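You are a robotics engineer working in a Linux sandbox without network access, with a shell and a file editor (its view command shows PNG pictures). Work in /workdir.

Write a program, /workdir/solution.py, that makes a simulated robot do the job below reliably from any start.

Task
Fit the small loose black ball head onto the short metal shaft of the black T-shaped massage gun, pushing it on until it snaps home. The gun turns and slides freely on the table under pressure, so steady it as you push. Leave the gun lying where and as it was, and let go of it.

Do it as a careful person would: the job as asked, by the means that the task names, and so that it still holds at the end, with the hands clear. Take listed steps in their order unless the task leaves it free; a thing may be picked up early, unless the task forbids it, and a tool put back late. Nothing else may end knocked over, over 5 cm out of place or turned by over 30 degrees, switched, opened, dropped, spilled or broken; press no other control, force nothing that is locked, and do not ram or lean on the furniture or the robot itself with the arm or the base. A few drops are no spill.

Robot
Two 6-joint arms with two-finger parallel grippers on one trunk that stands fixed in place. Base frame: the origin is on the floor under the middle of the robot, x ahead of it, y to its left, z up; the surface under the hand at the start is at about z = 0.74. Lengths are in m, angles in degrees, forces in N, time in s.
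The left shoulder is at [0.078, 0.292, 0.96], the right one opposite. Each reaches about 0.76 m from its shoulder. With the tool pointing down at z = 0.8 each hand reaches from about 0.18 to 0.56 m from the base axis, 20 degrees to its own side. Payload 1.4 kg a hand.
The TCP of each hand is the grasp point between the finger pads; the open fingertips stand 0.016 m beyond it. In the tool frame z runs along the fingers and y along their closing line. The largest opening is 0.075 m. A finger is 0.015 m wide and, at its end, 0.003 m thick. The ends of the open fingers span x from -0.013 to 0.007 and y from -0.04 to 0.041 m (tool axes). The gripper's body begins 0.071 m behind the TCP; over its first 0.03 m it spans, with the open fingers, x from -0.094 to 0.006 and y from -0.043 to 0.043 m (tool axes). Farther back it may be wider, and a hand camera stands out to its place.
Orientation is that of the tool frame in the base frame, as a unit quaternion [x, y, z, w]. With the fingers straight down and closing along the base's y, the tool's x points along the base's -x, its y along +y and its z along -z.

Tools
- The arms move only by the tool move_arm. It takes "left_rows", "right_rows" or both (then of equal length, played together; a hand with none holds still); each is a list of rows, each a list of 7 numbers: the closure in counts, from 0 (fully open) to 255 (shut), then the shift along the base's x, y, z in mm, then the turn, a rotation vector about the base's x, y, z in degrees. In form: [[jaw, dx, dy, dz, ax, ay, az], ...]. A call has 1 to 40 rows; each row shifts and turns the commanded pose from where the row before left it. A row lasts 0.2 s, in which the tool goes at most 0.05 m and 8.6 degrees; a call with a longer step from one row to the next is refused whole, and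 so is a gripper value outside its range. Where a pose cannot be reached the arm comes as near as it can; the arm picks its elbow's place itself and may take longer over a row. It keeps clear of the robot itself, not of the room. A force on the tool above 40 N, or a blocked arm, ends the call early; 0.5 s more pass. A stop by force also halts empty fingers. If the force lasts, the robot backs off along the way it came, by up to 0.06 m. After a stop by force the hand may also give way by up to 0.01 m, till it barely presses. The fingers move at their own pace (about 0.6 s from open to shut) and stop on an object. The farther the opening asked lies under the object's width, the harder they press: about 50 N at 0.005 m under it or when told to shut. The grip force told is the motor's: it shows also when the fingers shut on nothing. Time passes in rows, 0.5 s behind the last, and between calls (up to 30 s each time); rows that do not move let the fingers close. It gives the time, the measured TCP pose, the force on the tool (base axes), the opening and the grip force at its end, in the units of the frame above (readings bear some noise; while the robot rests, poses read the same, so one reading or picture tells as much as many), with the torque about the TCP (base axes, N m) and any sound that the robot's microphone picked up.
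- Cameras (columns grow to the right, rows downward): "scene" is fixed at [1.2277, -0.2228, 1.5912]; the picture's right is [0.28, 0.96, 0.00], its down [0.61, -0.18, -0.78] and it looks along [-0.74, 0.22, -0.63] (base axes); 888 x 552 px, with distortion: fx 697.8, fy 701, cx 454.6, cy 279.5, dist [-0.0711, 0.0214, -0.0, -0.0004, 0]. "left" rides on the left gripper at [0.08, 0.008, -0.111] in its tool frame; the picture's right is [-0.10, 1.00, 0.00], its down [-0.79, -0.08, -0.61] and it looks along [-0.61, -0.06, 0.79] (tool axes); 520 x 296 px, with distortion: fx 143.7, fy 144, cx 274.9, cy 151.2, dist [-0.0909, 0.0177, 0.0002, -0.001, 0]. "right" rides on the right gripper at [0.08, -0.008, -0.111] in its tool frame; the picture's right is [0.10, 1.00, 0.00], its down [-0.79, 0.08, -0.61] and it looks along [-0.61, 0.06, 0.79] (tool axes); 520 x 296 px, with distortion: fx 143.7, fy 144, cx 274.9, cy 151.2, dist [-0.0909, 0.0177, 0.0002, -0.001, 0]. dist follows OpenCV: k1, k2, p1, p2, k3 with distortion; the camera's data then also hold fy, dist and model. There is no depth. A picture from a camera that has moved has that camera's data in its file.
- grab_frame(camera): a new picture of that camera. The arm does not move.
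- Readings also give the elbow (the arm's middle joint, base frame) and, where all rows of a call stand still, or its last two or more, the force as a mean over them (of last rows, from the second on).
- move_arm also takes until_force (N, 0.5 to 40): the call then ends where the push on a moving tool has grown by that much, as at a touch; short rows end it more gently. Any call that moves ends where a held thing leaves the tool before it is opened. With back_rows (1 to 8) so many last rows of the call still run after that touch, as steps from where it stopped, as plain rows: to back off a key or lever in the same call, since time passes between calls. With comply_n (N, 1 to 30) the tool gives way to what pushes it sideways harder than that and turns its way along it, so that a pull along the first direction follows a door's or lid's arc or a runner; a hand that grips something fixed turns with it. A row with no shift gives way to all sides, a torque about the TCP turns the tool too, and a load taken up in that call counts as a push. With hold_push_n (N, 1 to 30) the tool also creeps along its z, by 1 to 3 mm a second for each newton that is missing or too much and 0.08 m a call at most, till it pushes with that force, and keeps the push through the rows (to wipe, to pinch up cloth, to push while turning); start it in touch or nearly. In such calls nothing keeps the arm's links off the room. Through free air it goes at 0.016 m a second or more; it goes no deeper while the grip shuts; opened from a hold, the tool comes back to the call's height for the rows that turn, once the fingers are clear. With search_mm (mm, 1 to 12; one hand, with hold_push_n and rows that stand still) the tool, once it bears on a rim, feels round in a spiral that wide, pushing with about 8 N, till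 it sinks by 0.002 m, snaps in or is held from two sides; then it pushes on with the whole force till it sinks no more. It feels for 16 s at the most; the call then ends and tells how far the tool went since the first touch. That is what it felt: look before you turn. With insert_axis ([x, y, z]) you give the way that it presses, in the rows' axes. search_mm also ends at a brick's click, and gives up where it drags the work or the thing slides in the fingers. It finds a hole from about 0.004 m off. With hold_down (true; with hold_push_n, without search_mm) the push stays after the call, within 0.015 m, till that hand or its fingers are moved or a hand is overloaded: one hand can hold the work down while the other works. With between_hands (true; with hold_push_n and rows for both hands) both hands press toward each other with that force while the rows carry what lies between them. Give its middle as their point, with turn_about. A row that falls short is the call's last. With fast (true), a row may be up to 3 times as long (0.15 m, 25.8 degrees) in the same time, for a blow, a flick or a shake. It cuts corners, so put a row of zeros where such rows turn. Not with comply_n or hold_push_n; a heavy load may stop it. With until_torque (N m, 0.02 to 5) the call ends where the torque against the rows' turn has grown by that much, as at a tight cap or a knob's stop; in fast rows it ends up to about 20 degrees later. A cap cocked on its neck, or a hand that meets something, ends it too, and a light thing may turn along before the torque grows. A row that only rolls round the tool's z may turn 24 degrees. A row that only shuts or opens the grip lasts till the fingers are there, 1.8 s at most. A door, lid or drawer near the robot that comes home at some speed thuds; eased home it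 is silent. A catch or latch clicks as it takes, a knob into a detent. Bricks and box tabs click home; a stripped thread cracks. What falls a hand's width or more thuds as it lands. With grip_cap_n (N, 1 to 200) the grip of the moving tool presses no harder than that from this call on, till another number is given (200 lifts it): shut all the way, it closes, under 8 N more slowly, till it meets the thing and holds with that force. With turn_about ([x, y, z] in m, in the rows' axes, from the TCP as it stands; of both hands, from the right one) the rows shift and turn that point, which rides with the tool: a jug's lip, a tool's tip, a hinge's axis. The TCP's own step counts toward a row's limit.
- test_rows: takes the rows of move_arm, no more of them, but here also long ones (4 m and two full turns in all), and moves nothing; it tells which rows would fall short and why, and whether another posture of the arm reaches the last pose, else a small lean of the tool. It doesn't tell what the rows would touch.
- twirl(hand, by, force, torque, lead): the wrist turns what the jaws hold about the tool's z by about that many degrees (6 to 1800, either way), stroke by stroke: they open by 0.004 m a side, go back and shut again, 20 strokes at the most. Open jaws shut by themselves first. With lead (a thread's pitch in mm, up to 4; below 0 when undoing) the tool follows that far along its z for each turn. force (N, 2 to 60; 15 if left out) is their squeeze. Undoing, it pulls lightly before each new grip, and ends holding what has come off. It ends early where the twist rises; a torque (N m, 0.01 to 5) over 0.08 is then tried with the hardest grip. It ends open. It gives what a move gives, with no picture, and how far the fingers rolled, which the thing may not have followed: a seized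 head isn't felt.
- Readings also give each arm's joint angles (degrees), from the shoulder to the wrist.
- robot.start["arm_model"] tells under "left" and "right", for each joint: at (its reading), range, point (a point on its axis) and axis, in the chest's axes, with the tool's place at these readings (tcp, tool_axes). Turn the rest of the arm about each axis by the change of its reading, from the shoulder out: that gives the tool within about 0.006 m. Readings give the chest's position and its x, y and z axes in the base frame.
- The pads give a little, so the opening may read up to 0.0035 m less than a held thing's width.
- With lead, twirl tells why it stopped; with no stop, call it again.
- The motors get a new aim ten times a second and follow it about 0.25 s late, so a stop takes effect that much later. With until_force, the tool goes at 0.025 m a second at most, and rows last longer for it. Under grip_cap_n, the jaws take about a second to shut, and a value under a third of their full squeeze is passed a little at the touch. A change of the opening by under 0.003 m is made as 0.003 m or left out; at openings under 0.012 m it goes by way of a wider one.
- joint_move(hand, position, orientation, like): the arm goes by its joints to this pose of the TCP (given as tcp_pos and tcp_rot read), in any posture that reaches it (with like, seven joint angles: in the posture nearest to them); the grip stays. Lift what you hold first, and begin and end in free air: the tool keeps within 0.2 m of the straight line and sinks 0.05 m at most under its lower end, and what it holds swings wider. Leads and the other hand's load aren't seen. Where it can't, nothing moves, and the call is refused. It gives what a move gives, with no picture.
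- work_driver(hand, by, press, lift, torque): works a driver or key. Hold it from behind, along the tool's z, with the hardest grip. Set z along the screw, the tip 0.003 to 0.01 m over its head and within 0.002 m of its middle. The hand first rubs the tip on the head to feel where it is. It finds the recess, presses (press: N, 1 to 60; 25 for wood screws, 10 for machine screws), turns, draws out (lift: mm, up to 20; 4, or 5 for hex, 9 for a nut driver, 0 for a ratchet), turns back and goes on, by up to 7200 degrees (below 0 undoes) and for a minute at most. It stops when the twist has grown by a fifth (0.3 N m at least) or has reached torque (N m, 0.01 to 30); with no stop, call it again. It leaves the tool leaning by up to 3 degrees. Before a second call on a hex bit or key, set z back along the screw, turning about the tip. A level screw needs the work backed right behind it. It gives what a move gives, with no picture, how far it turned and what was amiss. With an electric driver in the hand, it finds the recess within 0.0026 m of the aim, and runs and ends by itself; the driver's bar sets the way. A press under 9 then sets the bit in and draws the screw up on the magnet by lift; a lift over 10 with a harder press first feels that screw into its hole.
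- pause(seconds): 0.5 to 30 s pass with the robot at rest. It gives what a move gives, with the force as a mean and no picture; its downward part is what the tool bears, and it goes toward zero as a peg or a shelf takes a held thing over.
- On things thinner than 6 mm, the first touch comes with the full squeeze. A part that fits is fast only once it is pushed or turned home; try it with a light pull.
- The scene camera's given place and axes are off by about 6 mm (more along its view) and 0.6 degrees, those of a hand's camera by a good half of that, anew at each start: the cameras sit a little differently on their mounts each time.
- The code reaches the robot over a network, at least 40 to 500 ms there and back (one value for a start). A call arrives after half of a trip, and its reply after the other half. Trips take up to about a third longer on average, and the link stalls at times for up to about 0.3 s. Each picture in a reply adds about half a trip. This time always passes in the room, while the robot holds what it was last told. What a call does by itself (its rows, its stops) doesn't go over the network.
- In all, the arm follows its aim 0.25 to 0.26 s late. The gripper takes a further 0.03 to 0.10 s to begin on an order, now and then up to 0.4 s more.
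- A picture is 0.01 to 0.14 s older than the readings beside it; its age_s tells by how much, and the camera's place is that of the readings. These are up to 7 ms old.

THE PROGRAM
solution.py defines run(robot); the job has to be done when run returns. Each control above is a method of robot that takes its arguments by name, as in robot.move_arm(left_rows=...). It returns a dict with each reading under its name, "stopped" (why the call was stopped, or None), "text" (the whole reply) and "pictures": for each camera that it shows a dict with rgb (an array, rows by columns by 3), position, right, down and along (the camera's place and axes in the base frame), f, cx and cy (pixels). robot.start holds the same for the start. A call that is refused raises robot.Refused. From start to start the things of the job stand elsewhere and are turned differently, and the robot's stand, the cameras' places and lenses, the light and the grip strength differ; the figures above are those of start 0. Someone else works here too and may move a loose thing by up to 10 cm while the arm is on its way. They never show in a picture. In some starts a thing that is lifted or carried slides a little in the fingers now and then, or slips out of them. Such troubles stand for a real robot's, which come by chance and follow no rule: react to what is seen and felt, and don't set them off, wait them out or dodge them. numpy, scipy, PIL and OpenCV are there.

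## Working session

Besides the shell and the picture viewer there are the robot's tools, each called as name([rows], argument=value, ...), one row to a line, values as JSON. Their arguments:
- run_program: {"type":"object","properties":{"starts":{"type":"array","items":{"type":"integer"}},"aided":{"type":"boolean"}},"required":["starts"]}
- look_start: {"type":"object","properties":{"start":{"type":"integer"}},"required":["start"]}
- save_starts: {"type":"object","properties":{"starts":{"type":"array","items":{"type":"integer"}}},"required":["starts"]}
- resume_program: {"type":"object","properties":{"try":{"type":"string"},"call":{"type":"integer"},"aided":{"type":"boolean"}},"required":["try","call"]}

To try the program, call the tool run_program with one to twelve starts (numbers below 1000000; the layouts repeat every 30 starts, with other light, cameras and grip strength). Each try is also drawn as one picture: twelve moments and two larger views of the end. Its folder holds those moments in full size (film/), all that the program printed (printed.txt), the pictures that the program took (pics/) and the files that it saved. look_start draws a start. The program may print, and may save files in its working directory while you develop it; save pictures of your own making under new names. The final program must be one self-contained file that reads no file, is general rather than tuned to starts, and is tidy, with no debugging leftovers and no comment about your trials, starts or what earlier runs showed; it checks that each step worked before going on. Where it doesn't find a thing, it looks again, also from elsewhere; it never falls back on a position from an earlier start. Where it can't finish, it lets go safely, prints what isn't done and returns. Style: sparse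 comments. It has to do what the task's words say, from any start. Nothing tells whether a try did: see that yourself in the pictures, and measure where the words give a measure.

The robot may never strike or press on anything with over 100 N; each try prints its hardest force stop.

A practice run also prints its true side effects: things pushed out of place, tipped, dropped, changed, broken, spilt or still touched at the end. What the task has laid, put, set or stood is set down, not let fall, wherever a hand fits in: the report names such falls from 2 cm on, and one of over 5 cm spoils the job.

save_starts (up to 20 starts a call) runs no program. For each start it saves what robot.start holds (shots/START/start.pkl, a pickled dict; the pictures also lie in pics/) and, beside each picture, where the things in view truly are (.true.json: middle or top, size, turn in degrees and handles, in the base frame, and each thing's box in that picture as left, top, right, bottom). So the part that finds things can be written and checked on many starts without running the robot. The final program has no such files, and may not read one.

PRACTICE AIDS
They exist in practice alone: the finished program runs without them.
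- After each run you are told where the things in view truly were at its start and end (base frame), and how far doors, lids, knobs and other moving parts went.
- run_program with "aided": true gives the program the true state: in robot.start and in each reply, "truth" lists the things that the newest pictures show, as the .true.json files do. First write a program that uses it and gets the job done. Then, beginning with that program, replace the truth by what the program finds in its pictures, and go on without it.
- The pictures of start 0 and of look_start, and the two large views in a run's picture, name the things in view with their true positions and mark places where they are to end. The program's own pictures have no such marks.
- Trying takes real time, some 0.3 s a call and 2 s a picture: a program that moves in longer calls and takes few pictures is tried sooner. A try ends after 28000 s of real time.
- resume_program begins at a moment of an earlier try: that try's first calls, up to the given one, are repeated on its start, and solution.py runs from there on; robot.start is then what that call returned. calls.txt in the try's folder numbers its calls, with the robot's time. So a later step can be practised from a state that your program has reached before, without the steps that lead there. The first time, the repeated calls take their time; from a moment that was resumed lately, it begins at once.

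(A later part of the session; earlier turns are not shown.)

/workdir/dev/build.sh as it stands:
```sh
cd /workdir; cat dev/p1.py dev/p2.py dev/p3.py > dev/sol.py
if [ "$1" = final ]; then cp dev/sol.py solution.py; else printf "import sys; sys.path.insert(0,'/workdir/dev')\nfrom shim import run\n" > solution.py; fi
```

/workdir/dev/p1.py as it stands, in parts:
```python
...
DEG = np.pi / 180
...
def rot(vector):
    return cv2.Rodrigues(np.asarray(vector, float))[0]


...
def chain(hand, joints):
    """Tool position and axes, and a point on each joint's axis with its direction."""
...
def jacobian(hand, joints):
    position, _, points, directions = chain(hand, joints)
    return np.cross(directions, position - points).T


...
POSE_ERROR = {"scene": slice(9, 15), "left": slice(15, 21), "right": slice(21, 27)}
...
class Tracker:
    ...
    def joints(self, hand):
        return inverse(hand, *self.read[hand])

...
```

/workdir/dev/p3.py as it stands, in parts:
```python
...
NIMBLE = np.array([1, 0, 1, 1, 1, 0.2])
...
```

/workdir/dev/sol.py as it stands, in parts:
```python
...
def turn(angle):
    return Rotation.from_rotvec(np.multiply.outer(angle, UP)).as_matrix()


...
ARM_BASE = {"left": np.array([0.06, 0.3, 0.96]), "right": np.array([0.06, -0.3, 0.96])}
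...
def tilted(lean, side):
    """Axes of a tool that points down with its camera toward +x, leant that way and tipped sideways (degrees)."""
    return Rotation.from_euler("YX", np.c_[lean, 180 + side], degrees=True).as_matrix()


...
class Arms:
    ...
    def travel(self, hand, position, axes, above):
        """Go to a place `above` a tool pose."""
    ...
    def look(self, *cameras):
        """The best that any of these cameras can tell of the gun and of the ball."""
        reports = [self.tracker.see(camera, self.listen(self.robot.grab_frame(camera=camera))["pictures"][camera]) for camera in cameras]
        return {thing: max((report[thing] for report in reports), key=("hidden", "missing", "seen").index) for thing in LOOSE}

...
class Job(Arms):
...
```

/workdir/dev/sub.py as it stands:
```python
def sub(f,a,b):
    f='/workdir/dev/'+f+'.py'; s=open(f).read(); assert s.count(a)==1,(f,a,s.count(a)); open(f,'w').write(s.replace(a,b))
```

View /workdir/runs/044_start59/film.png

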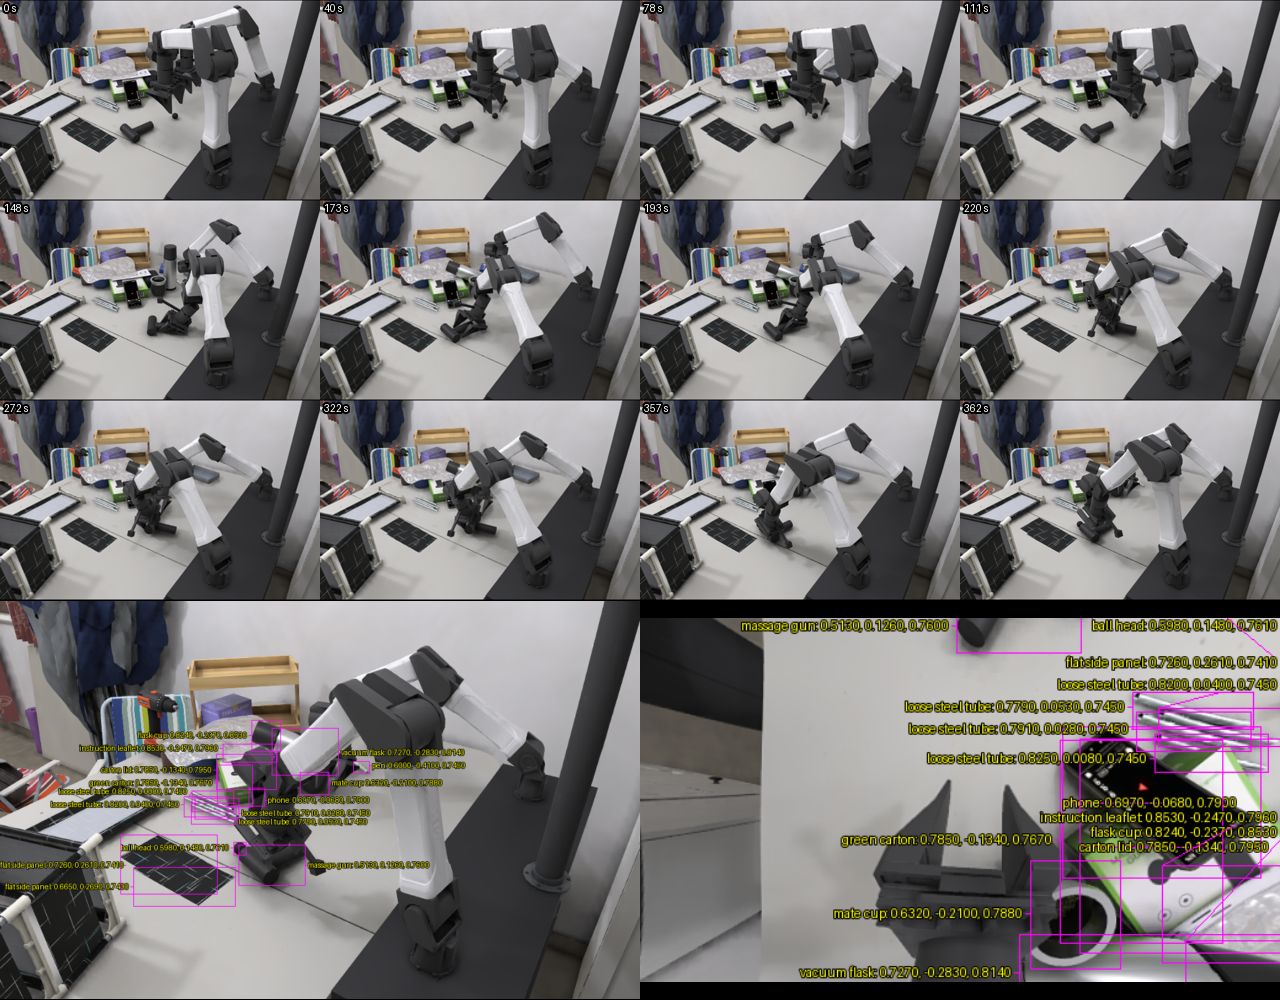

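View /workdir/runs/044_start59/film/01_40s.png

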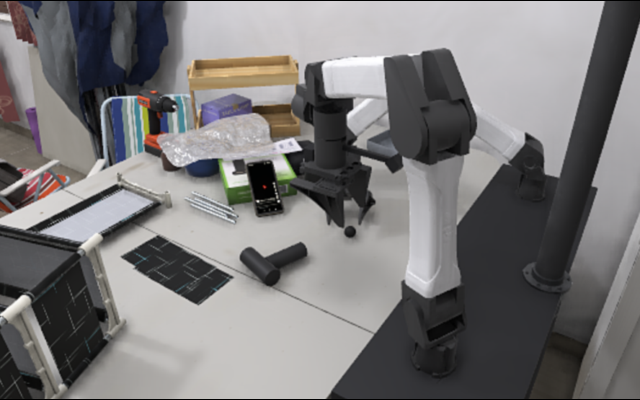

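```bash
cd /workdir; cat dev/t15.py; python dev/t15.py 044_start59 9 10 22 111 115 2>&1 | tail -60; grep -n '' runs/044_start59/calls.txt | sed -n '111,117p' | cut -c1-300
```

```text
import sys,pickle,os,numpy as np
sys.path.insert(0,'/workdir/dev')
from sol import *
np.set_printoptions(precision=0,suppress=True,linewidth=250)
class R: pass
st,EV=pickle.load(open(f'runs/{sys.argv[1]}/events.pkl','rb')); r=R(); r.start=st; J=Job(r); cl=J.tracker.clutter(st['pictures'])
for i in range(36,62,2): print(f'{CLUTTER_AXES[0][i]:.2f}',''.join(' .123456789abcdefghijk'[int(round(v/.015))] for v in cl[i,15:90]))
for name,a,T,n,g in EV:
    if name=='follow' and n in map(int,sys.argv[2:]):
        J.tracker.follow(a[0])
        for h in HANDS:
            c,rad=J.planner.spheres(h,J.tracker.joints(h)); v=J.planner.room(c,rad)[3]; cup=np.array(T['mate cup']['centre'])
            d=cylinder_distance(c,(cup-[0,0,.048],cup+[0,0,.048],.044))-rad
            print(n,h,round(v.min()*1000),v.argmin(),'cup',round(d.min()*1000),d.argmin(),c[d.argmin()]*1000)
0.46                                                                            
0.48                                                                            
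0.50                                                                            
0.52                                                                            
0.54                                                                            
0.56                                                                    11..    
0.58                                                                   2211..   
0.60          .1233442.                                                3331..   
0.62        ..12333.                                                  .33333.   
0.64        .1221                       6                              3333322  
0.66      .111.                       68999                            13333221 
0.68     ...               47733   568889999                           .3333221 
0.70     .              2666333334677888888                             .332221 
9 left 1000 0 cup 387 15 [ 375.  100. 1038.]
9 right 1000 0 cup 7 26 [ 556. -161.  870.]
10 left 1000 0 cup 388 15 [ 375.  100. 1038.]
10 right 1000 0 cup 6 26 [ 557. -160.  869.]
22 left 1000 0 cup 387 15 [ 375.  100. 1038.]
22 right 1000 0 cup 6 26 [ 554. -163.  869.]
111 left 1000 0 cup 246 2 [418.  13. 787.]
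111 right 1000 0 cup 40 18 [ 576. -111.  852.]
115 left 1000 0 cup 246 2 [418.  13. 787.]
115 right 1000 0 cup 46 18 [ 580. -110.  871.]
111:111 151.3 s move_arm
112:112 151.3 s grab_frame
113:113 151.5 s grab_frame
114:114 151.7 s grab_frame
115:115 152.8 s move_arm
116:116 154.6 s move_arm
117:117 157.1 s move_arm
```

```bash
cd /workdir; python - <<'E'
import pickle,numpy as np
st,EV=pickle.load(open('runs/044_start59/events.pkl','rb'))
for t in st['truth']: print({k:v for k,v in t.items() if k in('name','centre','size','yaw','foot_top_z')})
prev={}
for name,a,T,n,g in EV:
    for k in ('mate cup','vacuum flask','flask cup'):
        if k in T:
            c=np.array(T[k]['centre'])
            if k not in prev or np.abs(c-prev[k]).max()>0.0015: print(n,k,c); prev[k]=c
E
```

```text
{'name': 'massage gun', 'centre': [0.508, 0.127, 0.76], 'size': [0.118, 0.136, 0.042], 'yaw': -18.0, 'foot_top_z': [0.737, 0.782]}
{'name': 'ball head', 'centre': [0.42, -0.06, 0.755], 'size': [0.03, 0.03, 0.03], 'yaw': -90.0, 'foot_top_z': [0.74, 0.77]}
{'name': 'mate cup', 'centre': [0.608, -0.217, 0.788], 'size': [0.088, 0.088, 0.097], 'yaw': -90.0, 'foot_top_z': [0.74, 0.837]}
{'name': 'flask cup', 'centre': [0.608, -0.315, 0.972], 'size': [0.073, 0.071, 0.066], 'yaw': -70.0, 'foot_top_z': [0.939, 1.005]}
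{'name': 'vacuum flask', 'centre': [0.608, -0.315, 0.857], 'size': [0.076, 0.076, 0.235], 'yaw': -70.0, 'foot_top_z': [0.74, 0.975]}
{'name': 'phone', 'centre': [0.697, -0.07, 0.79], 'size': [0.078, 0.165, 0.01], 'yaw': -130.0, 'foot_top_z': [0.74, 0.84]}
0 mate cup [ 0.608 -0.217  0.788]
0 vacuum flask [ 0.608 -0.315  0.857]
0 flask cup [ 0.608 -0.315  0.972]
9 mate cup [ 0.613 -0.216  0.789]
10 mate cup [ 0.615 -0.215  0.789]
15 mate cup [ 0.613 -0.215  0.79 ]
25 mate cup [ 0.614 -0.215  0.788]
39 mate cup [ 0.617 -0.215  0.788]
42 mate cup [ 0.619 -0.216  0.788]
44 mate cup [ 0.621 -0.216  0.788]
49 mate cup [ 0.623 -0.216  0.789]
63 mate cup [ 0.625 -0.217  0.788]
111 mate cup [ 0.631 -0.204  0.788]
111 vacuum flask [ 0.727 -0.283  0.814]
111 flask cup [ 0.824 -0.237  0.853]
116 mate cup [ 0.631 -0.208  0.788]
149 mate cup [ 0.632 -0.21   0.788]
```

```bash
cd /workdir; python - <<'E'
import pickle,numpy as np,cv2
st,EV=pickle.load(open('runs/044_start59/events.pkl','rb'))
p=st['pictures']; a=p['scene']['rgb']; l=cv2.resize(p['left']['rgb'],None,fx=1,fy=1); r=p['right']['rgb']
im=np.zeros((max(a.shape[0],l.shape[0]*2),a.shape[1]+l.shape[1],3),np.uint8); im[:a.shape[0],:a.shape[1]]=a; im[:l.shape[0],a.shape[1]:]=l; im[l.shape[0]:2*l.shape[0],a.shape[1]:]=r
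cv2.imwrite('dev/v.png',im[...,::-1])
E
```

```text
(no output)
```

View /workdir/dev/v.png

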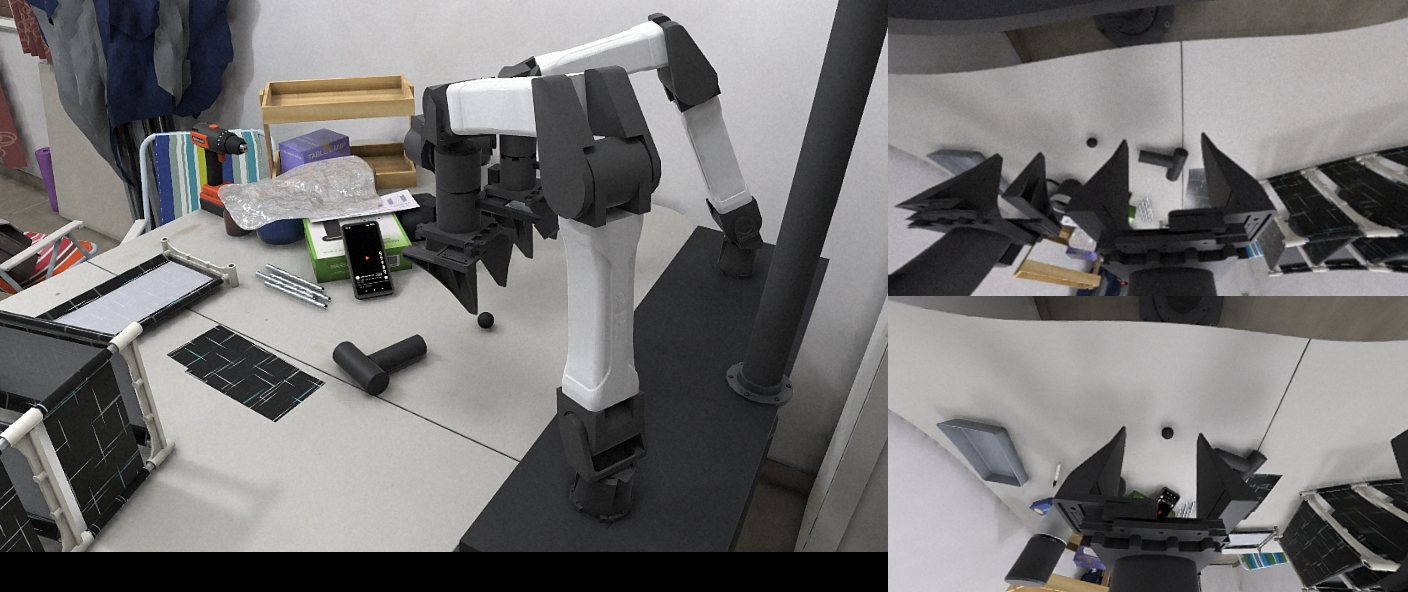

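```bash
cd /workdir; cat dev/build.sh; cat solution.py; cat > dev/xs.py <<'E'
import shim,sol
from shim import *
def work(s):
    def go(h,p,lean):
        s.travel(h,np.array(p)*[1,np.sign(ARM_BASE[h][1]),1],turn(np.pi)@tilted(lean,0)[0],0)
    A,B,C=((0.36,0.30,1.03),20),((0.36,0.06,1.03),20),((0.40,0.2,1.08),40)
    go('right',*A); go('left',*A); s.look('scene','left','right')
    go('right',*B); s.look('right'); go('right',*C); s.look('right'); go('right',*A)
    go('left',*B); s.look('left'); go('left',*C); s.look('left')
Job.work=work
E
bash dev/build.sh; sed -i 's/from shim import/from xs import/' solution.py; cat solution.py
```

```text
cd /workdir; cat dev/p1.py dev/p2.py dev/p3.py > dev/sol.py
if [ "$1" = final ]; then cp dev/sol.py solution.py; else printf "import sys; sys.path.insert(0,'/workdir/dev')\nfrom shim import run\n" > solution.py; fi
import sys; sys.path.insert(0,'/workdir/dev')
from shim import run
import sys; sys.path.insert(0,'/workdir/dev')
from xs import run
```

run_program(starts=[59,52,58,0,2,3,7,10,15,17,18,26], aided=true)

```text
start 59: the program ran to its end; ended at 21 s after 14 calls; force stops 0; side effects: none; picture: runs/045_start59/film.png
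truly, at the start (base frame, m): massage gun middle [0.508, 0.127, 0.76], turned -18.0 degrees; ball head middle [0.42, -0.06, 0.755], turned -90.0 degrees; mate cup middle [0.608, -0.217, 0.788], turned -90.0 degrees; flask cup middle [0.608, -0.315, 0.972], turned -70.0 degrees; vacuum flask middle [0.608, -0.315, 0.857], turned -70.0 degrees; phone middle [0.697, -0.07, 0.79], turned -130.0 degrees
truly, at the end (base frame, m): massage gun middle [0.508, 0.127, 0.76], turned -18.0 degrees; flask cup middle [0.608, -0.315, 0.972], turned -70.0 degrees; vacuum flask middle [0.608, -0.315, 0.857], turned -70.0 degrees; mate cup middle [0.608, -0.217, 0.788], turned -90.0 degrees; ball head middle [0.42, -0.06, 0.755], turned -90.0 degrees; pen middle [0.6, -0.41, 0.745], turned -30.0 degrees; parts tray middle [0.52, -0.57, 0.757], turned -10.0 degrees; inner tier steel tube middle [0.617, 0.552, 0.951], turned -164.0 degrees; flat side panel middle [0.665, 0.269, 0.74], its own corners [[0.559, 0.327, 0.74], [0.557, 0.215, 0.74], [0.772, 0.211, 0.74], [0.774, 0.323, 0.74]], 100% lying open; panel sleeve middle [0.616, 0.556, 0.951], turned -164.0 degrees

start 52: the program ran to its end; ended at 20 s after 14 calls; force stops 0; side effects: none; picture: runs/045_start52/film.png
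truly, at the start (base frame, m): massage gun middle [0.448, 0.161, 0.76], turned -89.0 degrees; ball head middle [0.42, -0.06, 0.755], turned -90.0 degrees; mate cup middle [0.608, -0.217, 0.788], turned -90.0 degrees; flask cup middle [0.608, -0.315, 0.972], turned -70.0 degrees; vacuum flask middle [0.608, -0.315, 0.857], turned -70.0 degrees; phone middle [0.697, -0.07, 0.79], turned -130.0 degrees; panel sleeve middle [0.616, 0.556, 0.951], turned -164.0 degrees
truly, at the end (base frame, m): massage gun middle [0.448, 0.161, 0.76], turned -89.0 degrees; flask cup middle [0.608, -0.315, 0.972], turned -70.0 degrees; vacuum flask middle [0.608, -0.315, 0.857], turned -70.0 degrees; mate cup middle [0.608, -0.217, 0.788], turned -90.0 degrees; ball head middle [0.42, -0.06, 0.755], turned -90.0 degrees; pen middle [0.6, -0.41, 0.745], turned -30.0 degrees; parts tray middle [0.52, -0.57, 0.757], turned -10.0 degrees; flat side panel middle [0.665, 0.269, 0.74], its own corners [[0.558, 0.327, 0.74], [0.557, 0.215, 0.74], [0.771, 0.211, 0.74], [0.773, 0.323, 0.74]], 100% lying open; panel sleeve middle [0.616, 0.556, 0.951], turned -164.0 degrees

start 58: the program ran to its end; ended at 21 s after 14 calls; force stops 0; side effects: none; picture: runs/045_start58/film.png
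truly, at the start (base frame, m): massage gun middle [0.49, 0.068, 0.76], turned -77.0 degrees; ball head middle [0.42, -0.11, 0.755], turned -90.0 degrees; flat side panel middle [0.665, 0.219, 0.74], its own corners [[0.559, 0.277, 0.74], [0.557, 0.165, 0.74], [0.772, 0.161, 0.74], [0.774, 0.273, 0.74]], 100% lying open; flask cup middle [0.608, -0.365, 0.972], turned -70.0 degrees; mate cup middle [0.608, -0.267, 0.788], turned -90.0 degrees; vacuum flask middle [0.608, -0.365, 0.857], turned -70.0 degrees; flat side panel middle [0.726, 0.211, 0.741], its own corners [[0.622, 0.273, 0.741], [0.615, 0.162, 0.741], [0.83, 0.148, 0.74], [0.837, 0.26, 0.74]], 100% lying open; inner tier steel tube middle [0.617, 0.502, 0.951], turned -164.0 degrees; panel sleeve middle [0.616, 0.506, 0.951], turned -164.0 degrees; inner tier side panel middle [0.616, 0.506, 0.85], its own corners [[0.6, 0.56, 0.758], [0.632, 0.452, 0.758], [0.632, 0.452, 0.942], [0.6, 0.56, 0.942]], 5% lying open
truly, at the end (base frame, m): massage gun middle [0.49, 0.068, 0.76], turned -77.0 degrees; flask cup middle [0.608, -0.365, 0.972], turned -70.0 degrees; vacuum flask middle [0.608, -0.365, 0.857], turned -70.0 degrees; ball head middle [0.42, -0.11, 0.755], turned -90.0 degrees; mate cup middle [0.608, -0.267, 0.788], turned -90.0 degrees; panel sleeve middle [0.616, 0.506, 0.951], turned -164.0 degrees; pen middle [0.6, -0.46, 0.745], turned -30.0 degrees; flat side panel middle [0.665, 0.219, 0.74], its own corners [[0.559, 0.277, 0.74], [0.557, 0.165, 0.74], [0.772, 0.161, 0.74], [0.774, 0.273, 0.74]], 100% lying open; inner tier side panel middle [0.616, 0.506, 0.85], its own corners [[0.6, 0.56, 0.758], [0.632, 0.452, 0.758], [0.632, 0.452, 0.942], [0.6, 0.56, 0.942]], 5% lying open

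start 0: the program ran to its end; ended at 23 s after 14 calls; force stops 0; side effects: none; picture: runs/045_start0/film.png
truly, at the start (base frame, m): massage gun middle [0.517, 0.164, 0.76], turned 27.0 degrees; ball head middle [0.47, -0.11, 0.755], turned -90.0 degrees; mate cup middle [0.658, -0.267, 0.788], turned -90.0 degrees; phone middle [0.747, -0.12, 0.79], turned -130.0 degrees; flask cup middle [0.658, -0.365, 0.972], turned -70.0 degrees
truly, at the end (base frame, m): massage gun middle [0.517, 0.164, 0.76], turned 27.0 degrees; flask cup middle [0.658, -0.365, 0.972], turned -70.0 degrees; ball head middle [0.47, -0.11, 0.755], turned -90.0 degrees; vacuum flask middle [0.658, -0.365, 0.857], turned -70.0 degrees; mate cup middle [0.658, -0.267, 0.788], turned -90.0 degrees; inner tier steel tube middle [0.667, 0.502, 0.951], turned -164.0 degrees; panel sleeve middle [0.666, 0.506, 0.951], turned -164.0 degrees; pen middle [0.65, -0.46, 0.745], turned -30.0 degrees

start 2: the program ran to its end; ended at 22 s after 14 calls; force stops 0; side effects: none; picture: runs/045_start2/film.png
truly, at the start (base frame, m): massage gun middle [0.345, 0.221, 0.76], turned 11.0 degrees; ball head middle [0.37, -0.01, 0.755], turned -90.0 degrees; flat side panel middle [0.615, 0.319, 0.74], its own corners [[0.509, 0.377, 0.74], [0.507, 0.265, 0.74], [0.722, 0.261, 0.74], [0.724, 0.373, 0.74]], 100% lying open; mate cup middle [0.558, -0.167, 0.788], turned -90.0 degrees; inner tier steel tube middle [0.567, 0.602, 0.951], turned -164.0 degrees; panel sleeve middle [0.566, 0.606, 0.951], turned -164.0 degrees; inner tier side panel middle [0.566, 0.606, 0.85], its own corners [[0.55, 0.66, 0.758], [0.582, 0.552, 0.758],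 [0.582, 0.552, 0.942], [0.55, 0.66, 0.942]], 5% lying open; flat side panel middle [0.676, 0.311, 0.741], its own corners [[0.572, 0.373, 0.741], [0.565, 0.262, 0.741], [0.78, 0.248, 0.74], [0.787, 0.36, 0.74]], 100% lying open; flask cup middle [0.558, -0.265, 0.972], turned -70.0 degrees; phone middle [0.647, -0.02, 0.79], turned -130.0 degrees; vacuum flask middle [0.558, -0.265, 0.857], turned -70.0 degrees; panel sleeve middle [0.566, 0.606, 0.748], turned -164.0 degrees
truly, at the end (base frame, m): massage gun middle [0.345, 0.221, 0.76], turned 11.0 degrees; flask cup middle [0.558, -0.265, 0.972], turned -70.0 degrees; vacuum flask middle [0.558, -0.265, 0.857], turned -70.0 degrees; mate cup middle [0.558, -0.167, 0.788], turned -90.0 degrees; pen middle [0.55, -0.36, 0.745], turned -30.0 degrees; parts tray middle [0.47, -0.52, 0.757], turned -10.0 degrees; ball head middle [0.37, -0.01, 0.755], turned -90.0 degrees; flat side panel middle [0.615, 0.319, 0.74], its own corners [[0.509, 0.377, 0.74], [0.507, 0.265, 0.74], [0.722, 0.261, 0.74], [0.724, 0.373, 0.74]], 100% lying open; black case middle [0.695, -0.266, 0.767], turned -130.0 degrees; phone middle [0.647, -0.02, 0.79], turned -130.0 degrees; flat side panel middle [0.676, 0.311, 0.741], its own corners [[0.572, 0.373, 0.741], [0.565, 0.262, 0.741], [0.78, 0.248, 0.74], [0.787, 0.36, 0.74]], 100% lying open
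truly, parts that move: carton lid turns from 0 (shut) to 170 (open) degrees: -0 at the start, -0 to -0 on the way, -0 at the end

start 3: the program ran to its end; ended at 21 s after 14 calls; force stops 0; side effects: none; picture: runs/045_start3/film.png
truly, at the start (base frame, m): massage gun middle [0.487, 0.027, 0.76], turned -95.0 degrees; ball head middle [0.42, -0.11, 0.755], turned -90.0 degrees; flat side panel middle [0.665, 0.219, 0.74], its own corners [[0.559, 0.277, 0.74], [0.557, 0.165, 0.74], [0.772, 0.161, 0.74], [0.774, 0.273, 0.74]], 100% lying open; flask cup middle [0.608, -0.365, 0.972], turned -70.0 degrees; mate cup middle [0.608, -0.267, 0.788], turned -90.0 degrees; vacuum flask middle [0.608, -0.365, 0.857], turned -70.0 degrees; flat side panel middle [0.726, 0.211, 0.741], its own corners [[0.622, 0.273, 0.741], [0.615, 0.162, 0.741], [0.83, 0.148, 0.74], [0.837, 0.26, 0.74]], 100% lying open; inner tier steel tube middle [0.617, 0.502, 0.951], turned -164.0 degrees; panel sleeve middle [0.616, 0.506, 0.951], turned -164.0 degrees; phone middle [0.697, -0.12, 0.79], turned -130.0 degrees
truly, at the end (base frame, m): massage gun middle [0.487, 0.027, 0.76], turned -95.0 degrees; flask cup middle [0.608, -0.365, 0.972], turned -70.0 degrees; vacuum flask middle [0.608, -0.365, 0.857], turned -70.0 degrees; ball head middle [0.42, -0.11, 0.755], turned -90.0 degrees; mate cup middle [0.608, -0.267, 0.788], turned -90.0 degrees; panel sleeve middle [0.616, 0.506, 0.951], turned -164.0 degrees; pen middle [0.6, -0.46, 0.745], turned -30.0 degrees; flat side panel middle [0.665, 0.219, 0.74], its own corners [[0.559, 0.277, 0.74], [0.557, 0.165, 0.74], [0.772, 0.161, 0.74], [0.774, 0.273, 0.74]], 100% lying open; inner tier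 side panel middle [0.616, 0.506, 0.85], its own corners [[0.6, 0.56, 0.758], [0.632, 0.452, 0.758], [0.632, 0.452, 0.942], [0.6, 0.56, 0.942]], 5% lying open

start 7: the program ran to its end; ended at 23 s after 14 calls; force stops 0; side effects: none; picture: runs/045_start7/film.png
truly, at the start (base frame, m): massage gun middle [0.358, 0.146, 0.76], turned 167.0 degrees; ball head middle [0.42, -0.06, 0.755], turned -90.0 degrees; flask cup middle [0.608, -0.315, 0.972], turned -70.0 degrees; mate cup middle [0.608, -0.217, 0.788], turned -90.0 degrees; vacuum flask middle [0.608, -0.315, 0.857], turned -70.0 degrees; phone middle [0.697, -0.07, 0.79], turned -130.0 degrees; panel sleeve middle [0.616, 0.556, 0.951], turned -164.0 degrees; flat side panel middle [0.665, 0.269, 0.74], its own corners [[0.559, 0.327, 0.74], [0.557, 0.215, 0.74], [0.772, 0.211, 0.74], [0.774, 0.323, 0.74]], 100% lying open
truly, at the end (base frame, m): massage gun middle [0.358, 0.146, 0.76], turned 167.0 degrees; flask cup middle [0.608, -0.315, 0.972], turned -70.0 degrees; vacuum flask middle [0.608, -0.315, 0.857], turned -70.0 degrees; mate cup middle [0.608, -0.217, 0.788], turned -90.0 degrees; ball head middle [0.42, -0.06, 0.755], turned -90.0 degrees; pen middle [0.6, -0.41, 0.745], turned -30.0 degrees; parts tray middle [0.52, -0.57, 0.757], turned -10.0 degrees; flat side panel middle [0.665, 0.269, 0.74], its own corners [[0.559, 0.327, 0.74], [0.557, 0.215, 0.74], [0.772, 0.211, 0.74], [0.774, 0.323, 0.74]], 100% lying open; panel sleeve middle [0.616, 0.556, 0.951], turned -164.0 degrees

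start 10: the program ran to its end; ended at 23 s after 14 calls; force stops 0; side effects: none; picture: runs/045_start10/film.png
truly, at the start (base frame, m): massage gun middle [0.412, 0.183, 0.76], turned 13.0 degrees; ball head middle [0.37, -0.06, 0.755], turned -90.0 degrees; mate cup middle [0.558, -0.217, 0.788], turned -90.0 degrees; flask cup middle [0.558, -0.315, 0.972], turned -70.0 degrees; vacuum flask middle [0.558, -0.315, 0.857], turned -70.0 degrees; panel sleeve middle [0.566, 0.556, 0.951], turned -164.0 degrees; phone middle [0.647, -0.07, 0.79], turned -130.0 degrees; flat side panel middle [0.615, 0.269, 0.74], its own corners [[0.509, 0.327, 0.74], [0.507, 0.215, 0.74], [0.722, 0.211, 0.74], [0.724, 0.323, 0.74]], 100% lying open; inner tier side panel middle [0.566, 0.556, 0.85], its own corners [[0.55, 0.61, 0.758], [0.582, 0.502, 0.758], [0.582, 0.502, 0.942], [0.55, 0.61, 0.942]], 5% lying open
truly, at the end (base frame, m): massage gun middle [0.412, 0.183, 0.76], turned 13.0 degrees; flask cup middle [0.558, -0.315, 0.972], turned -70.0 degrees; vacuum flask middle [0.558, -0.315, 0.857], turned -70.0 degrees; mate cup middle [0.558, -0.217, 0.788], turned -90.0 degrees; pen middle [0.55, -0.41, 0.745], turned -30.0 degrees; ball head middle [0.37, -0.06, 0.755], turned -90.0 degrees; parts tray middle [0.47, -0.57, 0.757], turned -10.0 degrees; flat side panel middle [0.615, 0.269, 0.74], its own corners [[0.509, 0.327, 0.74], [0.507, 0.215, 0.74], [0.722, 0.211, 0.74], [0.724, 0.323, 0.74]], 100% lying open; panel sleeve middle [0.566, 0.556, 0.951], turned -164.0 degrees; black case middle [0.695, -0.316, 0.767], turned -130.0 degrees; phone middle [0.647, -0.07, 0.79], turned -130.0 degrees; flat side panel middle [0.676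, 0.261, 0.741], its own corners [[0.572, 0.323, 0.741], [0.565, 0.212, 0.741], [0.78, 0.198, 0.74], [0.787, 0.31, 0.74]], 100% lying open
truly, parts that move: carton lid turns from 0 (shut) to 170 (open) degrees: -0 at the start, -0 to -0 on the way, -0 at the end

start 15: the program ran to its end; ended at 27 s after 14 calls; force stops 0; side effects: none; picture: runs/045_start15/film.png
truly, at the start (base frame, m): massage gun middle [0.331, 0.058, 0.76], turned -55.0 degrees; ball head middle [0.37, -0.06, 0.755], turned -90.0 degrees; flat side panel middle [0.615, 0.269, 0.74], its own corners [[0.509, 0.327, 0.74], [0.507, 0.215, 0.74], [0.722, 0.211, 0.74], [0.724, 0.323, 0.74]], 100% lying open; mate cup middle [0.558, -0.217, 0.788], turned -90.0 degrees; flask cup middle [0.558, -0.315, 0.972], turned -70.0 degrees; flat side panel middle [0.676, 0.261, 0.741], its own corners [[0.572, 0.323, 0.741], [0.565, 0.212, 0.741], [0.78, 0.198, 0.74], [0.787, 0.31, 0.74]], 100% lying open; vacuum flask middle [0.558, -0.315, 0.857], turned -70.0 degrees; phone middle [0.647, -0.07, 0.79], turned -130.0 degrees; inner tier steel tube middle [0.567, 0.552, 0.951], turned -164.0 degrees; panel sleeve middle [0.566, 0.556, 0.951], turned -164.0 degrees; loose steel tube middle [0.729, 0.053, 0.745], turned -90.0 degrees; inner tier side panel middle [0.566, 0.556, 0.85], its own corners [[0.55, 0.61, 0.758], [0.582, 0.502, 0.758], [0.582, 0.502, 0.942], [0.55, 0.61, 0.942]], 5% lying open
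truly, at the end (base frame, m): massage gun middle [0.331, 0.058, 0.76], turned -55.0 degrees; flask cup middle [0.558, -0.315, 0.972], turned -70.0 degrees; vacuum flask middle [0.558, -0.315, 0.857], turned -70.0 degrees; mate cup middle [0.558, -0.217, 0.788], turned -90.0 degrees; pen middle [0.55, -0.41, 0.745], turned -30.0 degrees; ball head middle [0.37, -0.06, 0.755], turned -90.0 degrees; parts tray middle [0.47, -0.57, 0.757], turned -10.0 degrees; flat side panel middle [0.615, 0.269, 0.74], its own corners [[0.509, 0.327, 0.74], [0.507, 0.215, 0.74], [0.722, 0.211, 0.74], [0.724, 0.323, 0.74]], 100% lying open; panel sleeve middle [0.566, 0.556, 0.951], turned -164.0 degrees; black case middle [0.695, -0.316, 0.767], turned -130.0 degrees; phone middle [0.647, -0.07, 0.79], turned -130.0 degrees; flat side panel middle [0.676, 0.261, 0.741], its own corners [[0.572, 0.323, 0.741], [0.565, 0.212, 0.741], [0.78, 0.198, 0.74], [0.787, 0.31, 0.74]], 100% lying open
truly, parts that move: carton lid turns from 0 (shut) to 170 (open) degrees: -0 at the start, -0 to -0 on the way, -0 at the end

start 17: the program ran to its end; ended at 22 s after 14 calls; force stops 0; side effects: none; picture: runs/045_start17/film.png
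truly, at the start (base frame, m): massage gun middle [0.399, 0.15, 0.76], turned 2.0 degrees; ball head middle [0.47, -0.06, 0.755], turned -90.0 degrees
truly, at the end (base frame, m): massage gun middle [0.399, 0.15, 0.76], turned 2.0 degrees; flask cup middle [0.658, -0.315, 0.972], turned -70.0 degrees; vacuum flask middle [0.658, -0.315, 0.857], turned -70.0 degrees; ball head middle [0.47, -0.06, 0.755], turned -90.0 degrees; mate cup middle [0.658, -0.217, 0.788], turned -90.0 degrees; pen middle [0.65, -0.41, 0.745], turned -30.0 degrees; parts tray middle [0.57, -0.57, 0.757], turned -10.0 degrees

start 18: the program ran to its end; ended at 21 s after 14 calls; force stops 0; side effects: none; picture: runs/045_start18/film.png
truly, at the start (base frame, m): massage gun middle [0.547, 0.091, 0.76], turned 128.0 degrees; ball head middle [0.47, -0.06, 0.755], turned -90.0 degrees; mate cup middle [0.658, -0.217, 0.788], turned -90.0 degrees; flask cup middle [0.658, -0.315, 0.972], turned -70.0 degrees; vacuum flask middle [0.658, -0.315, 0.857], turned -70.0 degrees; flat side panel middle [0.715, 0.269, 0.74], its own corners [[0.608, 0.327, 0.74], [0.607, 0.215, 0.74], [0.821, 0.211, 0.74], [0.823, 0.323, 0.74]], 100% lying open
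truly, at the end (base frame, m): massage gun middle [0.547, 0.091, 0.76], turned 128.0 degrees; flask cup middle [0.658, -0.315, 0.972], turned -70.0 degrees; vacuum flask middle [0.658, -0.315, 0.857], turned -70.0 degrees; ball head middle [0.47, -0.06, 0.755], turned -90.0 degrees; mate cup middle [0.658, -0.217, 0.788], turned -90.0 degrees; pen middle [0.65, -0.41, 0.745], turned -30.0 degrees; parts tray middle [0.57, -0.57, 0.757], turned -10.0 degrees

start 26: the program ran to its end; ended at 20 s after 14 calls; force stops 0; side effects: none; picture: runs/045_start26/film.png
truly, at the start (base frame, m): massage gun middle [0.496, 0.076, 0.76], turned 10.0 degrees; ball head middle [0.42, -0.11, 0.755], turned -90.0 degrees; flask cup middle [0.608, -0.365, 0.972], turned -70.0 degrees; mate cup middle [0.608, -0.267, 0.788], turned -90.0 degrees; vacuum flask middle [0.608, -0.365, 0.857], turned -70.0 degrees; phone middle [0.697, -0.12, 0.79], turned -130.0 degrees
truly, at the end (base frame, m): massage gun middle [0.496, 0.076, 0.76], turned 10.0 degrees; flask cup middle [0.608, -0.365, 0.972], turned -70.0 degrees; vacuum flask middle [0.608, -0.365, 0.857], turned -70.0 degrees; ball head middle [0.42, -0.11, 0.755], turned -90.0 degrees; mate cup middle [0.608, -0.267, 0.788], turned -90.0 degrees; panel sleeve middle [0.616, 0.506, 0.951], turned -164.0 degrees; pen middle [0.6, -0.46, 0.745], turned -30.0 degrees; flat side panel middle [0.665, 0.219, 0.74], its own corners [[0.559, 0.277, 0.74], [0.557, 0.165, 0.74], [0.772, 0.161, 0.74], [0.774, 0.273, 0.74]], 100% lying open; inner tier side panel middle [0.616, 0.506, 0.85], its own corners [[0.6, 0.56, 0.758], [0.632, 0.452, 0.758], [0.632, 0.452, 0.942], [0.6, 0.56, 0.942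]], 5% lying open
```

```bash
cd /workdir; cat > dev/t17.py <<'E'
import pickle,numpy as np,cv2,sys
ims=[]
for run in sys.argv[1:]:
    st,EV=pickle.load(open(f'runs/{run}/events.pkl','rb'))
    ps=[a for name,a,T,n,g in EV if name=='see' and n>0]
    ims+=[cv2.resize(a[1]['rgb'],(520,296),interpolation=cv2.INTER_AREA) for a in ps]
    ims+=[np.zeros_like(ims[0])]*(-len(ims)%3)
cv2.imwrite('dev/v.png',np.vstack([np.hstack(ims[i:i+3]) for i in range(0,len(ims),3)])[...,::-1])
E
python dev/t17.py 045_start59
```

```text
(no output)
```

View /workdir/dev/v.png

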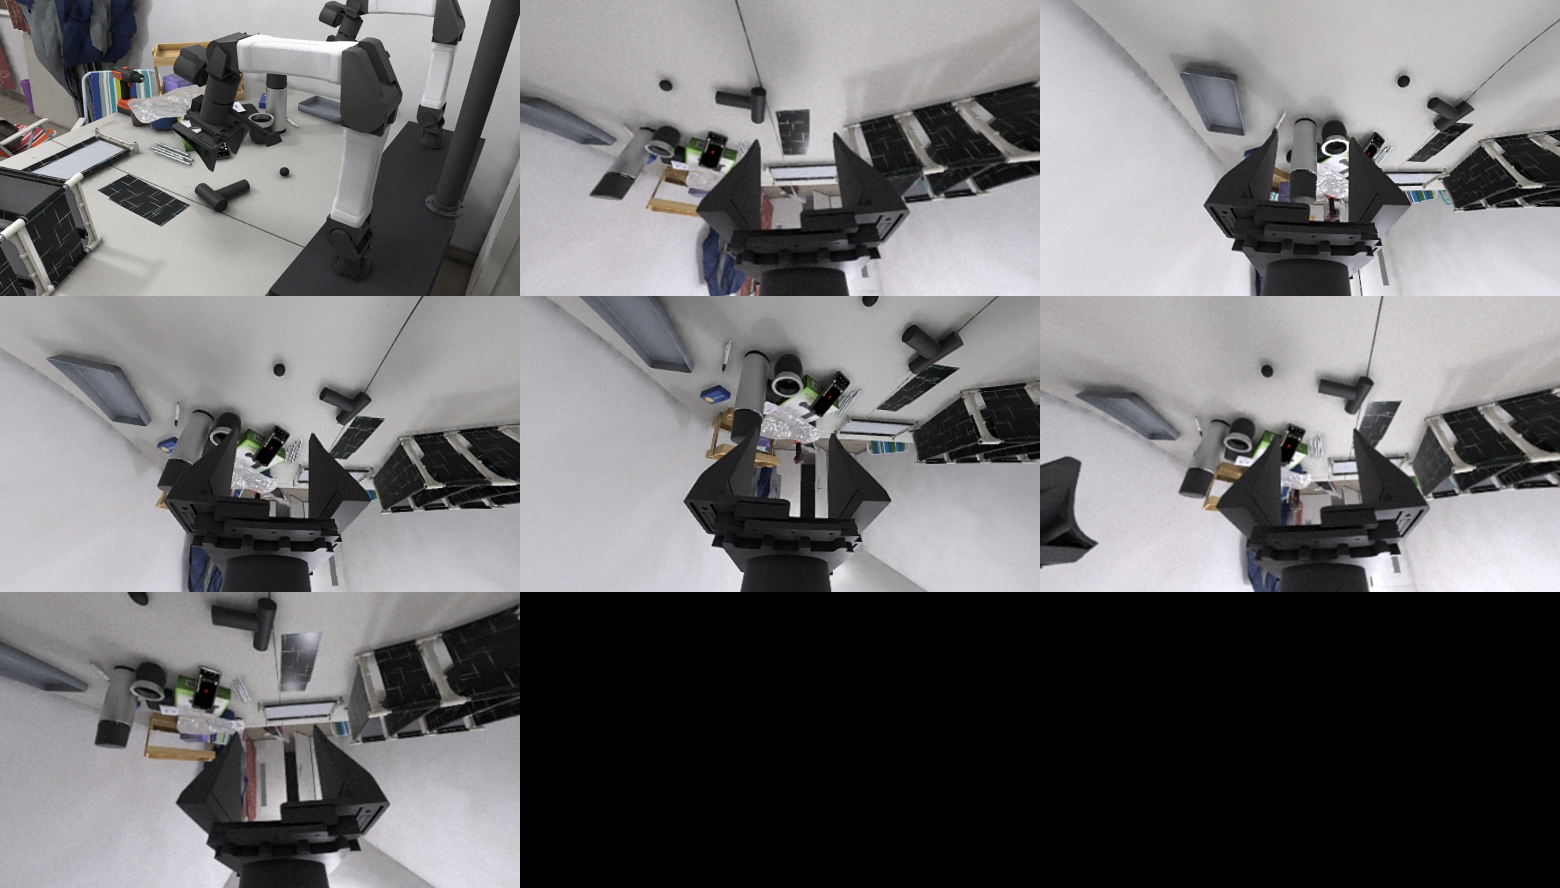

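```bash
cd /workdir/dev; cp p1.py old_p1.py; cp p2.py old_p2.py; cp p3.py old_p3.py; cat > /tmp/e.py <<'E'
from sub import sub
sub('p1','''def jacobian(hand, joints):
    position, _, points, directions = chain(hand, joints)
    return np.cross(directions, position - points).T
''','''def jacobian(hand, joints):
    """The tool's shift and turn for a turn of each joint."""
    position, _, points, directions = chain(hand, joints)
    return np.c_[np.cross(directions, position - points), directions].T


def droop(hand, joints):
    """How far the hand's weight bends the wrist's joints beyond their readings."""
    position, axes, points, directions = chain(hand, joints)
    return WRIST_GIVE * np.cross(position + axes @ HAND_WEIGHT_AT - points, directions)[:, 2]
''')
sub('p1','''STIFFNESS = np.array([80.0, 80, 80, 10, 10, 10])
''','''STIFFNESS = np.array([80.0, 80, 80, 10, 10, 10])
HAND_WEIGHT_AT = np.array([-0.044, 0, -0.12])
WRIST_GIVE = np.array([0, 0, 0, 9.5, 9.5, 0]) * DEG  # for each metre of the weight's lever
''')
sub('p1','''HAND_SPREAD = np.r_[[0.005] * 3, [3 * DEG] * 3]
''','''JOINT_ERROR = {"left": slice(36, 42), "right": slice(42, 48)}
JOINT_SPREAD = np.array([1, 0.6, 0.6, 2, 2, 2]) * DEG
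HAND_SPREAD = np.r_[[0.003] * 3, [1 * DEG] * 3]  # beyond what the joints' fixed errors explain
''')
sub('p1','np.zeros(28)]','np.zeros(40)]')
sub('p1','HAND_SPREAD, HAND_SPREAD, [0.003] * 6, [0.3] * 3] ** 2)','HAND_SPREAD, HAND_SPREAD, [0.003] * 6, [0.3] * 3, JOINT_SPREAD, JOINT_SPREAD] ** 2)')
sub('p1','self.read, self.gap, self.force, self.mount = {}, {}, {}, {}','self.read, self.gap, self.force, self.mount, self.levers, self.droop = ({} for _ in range(6))')
sub('p1','''        error = state[POSE_ERROR[thing]]
        return position + error[:3], rot(error[3:]) @ axes
''','''        error = self.pose_error(thing, state)
        return position + error[:3], rot(error[3:]) @ axes

    def pose_error(self, hand, state):
        return state[POSE_ERROR[hand]] + self.levers[hand] @ (state[JOINT_ERROR[hand]] + self.droop[hand])
''')
sub('p1','''        error = self.state[POSE_ERROR[hand]]
        return position - error[:3]''','''        error = self.pose_error(hand, self.state)
        return position - error[:3]''')
sub('p1','''        self.read[hand] = position, axes
''','''        self.read[hand] = position, axes
        self.levers[hand], self.droop[hand] = jacobian(hand, self.joints(hand)), droop(hand, self.joints(hand))
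''')
sub('p3','jacobian(hand, self.tracker.joints(hand)).T @ force','self.tracker.levers[hand][:3].T @ force')
sub('p3','np.linalg.pinv(jacobian(hand, joints) * NIMBLE)','np.linalg.pinv(self.tracker.levers[hand][:3] * NIMBLE)')
E
python /tmp/e.py 2>&1 || PYTHONPATH=. python /tmp/e.py; cat t11.py | head -60
```

```text
Traceback (most recent call last):
  File "/tmp/e.py", line 1, in <module>
    from sub import sub
ModuleNotFoundError: No module named 'sub'
import sys,pickle,numpy as np
exec(open('/workdir/dev/p1.py').read())
from scipy.optimize import minimize
np.set_printoptions(precision=2,suppress=True,linewidth=250,sign=' ',floatmode='fixed')
D=sum((pickle.load(open(f,'rb')) for f in sys.argv[1:]),[])
last={}; G={}
for r,h,n,q,e,sd,c,g in sorted(D,key=lambda x:x[:3]):
    if g or (r,h,n) in(('035_start0','right',2),('031_start18','left',24),('030_start15','left',12)): continue
    if (r,h) in last and abs(q-last[r,h]).max()<.3: G[r][-1][2]=(G[r][-1][2]+e)/2 if n-G[r][-1][4]<8 else G[r][-1][2]; continue
    last[r,h]=q; G.setdefault(r,[]).append([h,q,e,sd,n])
def J6(h,q): return np.vstack([jacobian(h,q),chain(h,q)[3].T])
def build(L):
    y=np.concatenate([l[2] for l in L]); n=len(L); A=np.zeros((6*n,12)); B=np.zeros((6*n,6*n)); C=np.zeros((6*n,3)); M=np.zeros((6*n,4)); 
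    for i,(h,q,e,sd,_) in enumerate(L):
        J=J6(h,q); s=slice(6*i,6*i+6); k=6*(h=='right'); A[s,k:k+6]=J; B[s,s]=J; p=forward(h,q)[0]-[.45,.05,0]
        C[6*i,0]=C[6*i+1,1]=1; C[s,2]=[-p[1],p[0],0,0,0,1]
        cen,rad=arm_spheres(h,q,.07); P=chain(h,q)[2]; Dr=chain(h,q)[3]; com=cen[20]
        for j,jj in enumerate((1,2,3,4)): M[s,j]=J[:,jj]*np.cross(com-P[jj],-UP)@Dr[jj] if False else J[:,jj]*(np.cross(com-P[jj],-UP)@Dr[jj])
    return y,A,B,C,M,np.concatenate([np.r_[.001,.001,.001,l[3][3:]*.8] for l in L])
S=[build(L) for L in G.values()]
def cov(x,s):
    y,A,B,C,M,sd=s; v=np.exp(x[:12])*DEG
    return (A*np.tile(v[:6],2)**2)@A.T+(B*np.tile(v[6:],len(y)//6)**2)@B.T+(C*np.array([.003,.003,.5*DEG])**2)@C.T+np.diag(sd**2)
def nll(x):
    t=0
    for s in S:
        K=cov(x,s); r=s[0]-s[4]@x[12:]*DEG; t+=r@np.linalg.solve(K,r)+np.linalg.slogdet(K)[1]
    return t/2
r=minimize(nll,np.r_[np.zeros(6),-np.ones(6),np.zeros(4)],method='L-BFGS-B'); x=r.x
print(r.fun,'offset sd',np.exp(x[:6]),'play sd',np.exp(x[6:12]),'flex deg/m',x[12:])
R=[]
for s in S:
    K=cov(x,s); y=s[0]-s[4]@x[12:]*DEG
    for i in range(1,len(y)//6):
        a=slice(0,6*i); b=slice(6*i,6*i+6)
        if abs(s[1][a].any(0)&s[1][b].any(0)).any(): R.append(np.r_[y[b]-K[b,a]@np.linalg.solve(K[a,a],y[a]),s[0][b]]*np.tile([1000]*3+[1/DEG]*3,2))
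print(np.sqrt(np.mean(np.square(R),0)),len(R))
```

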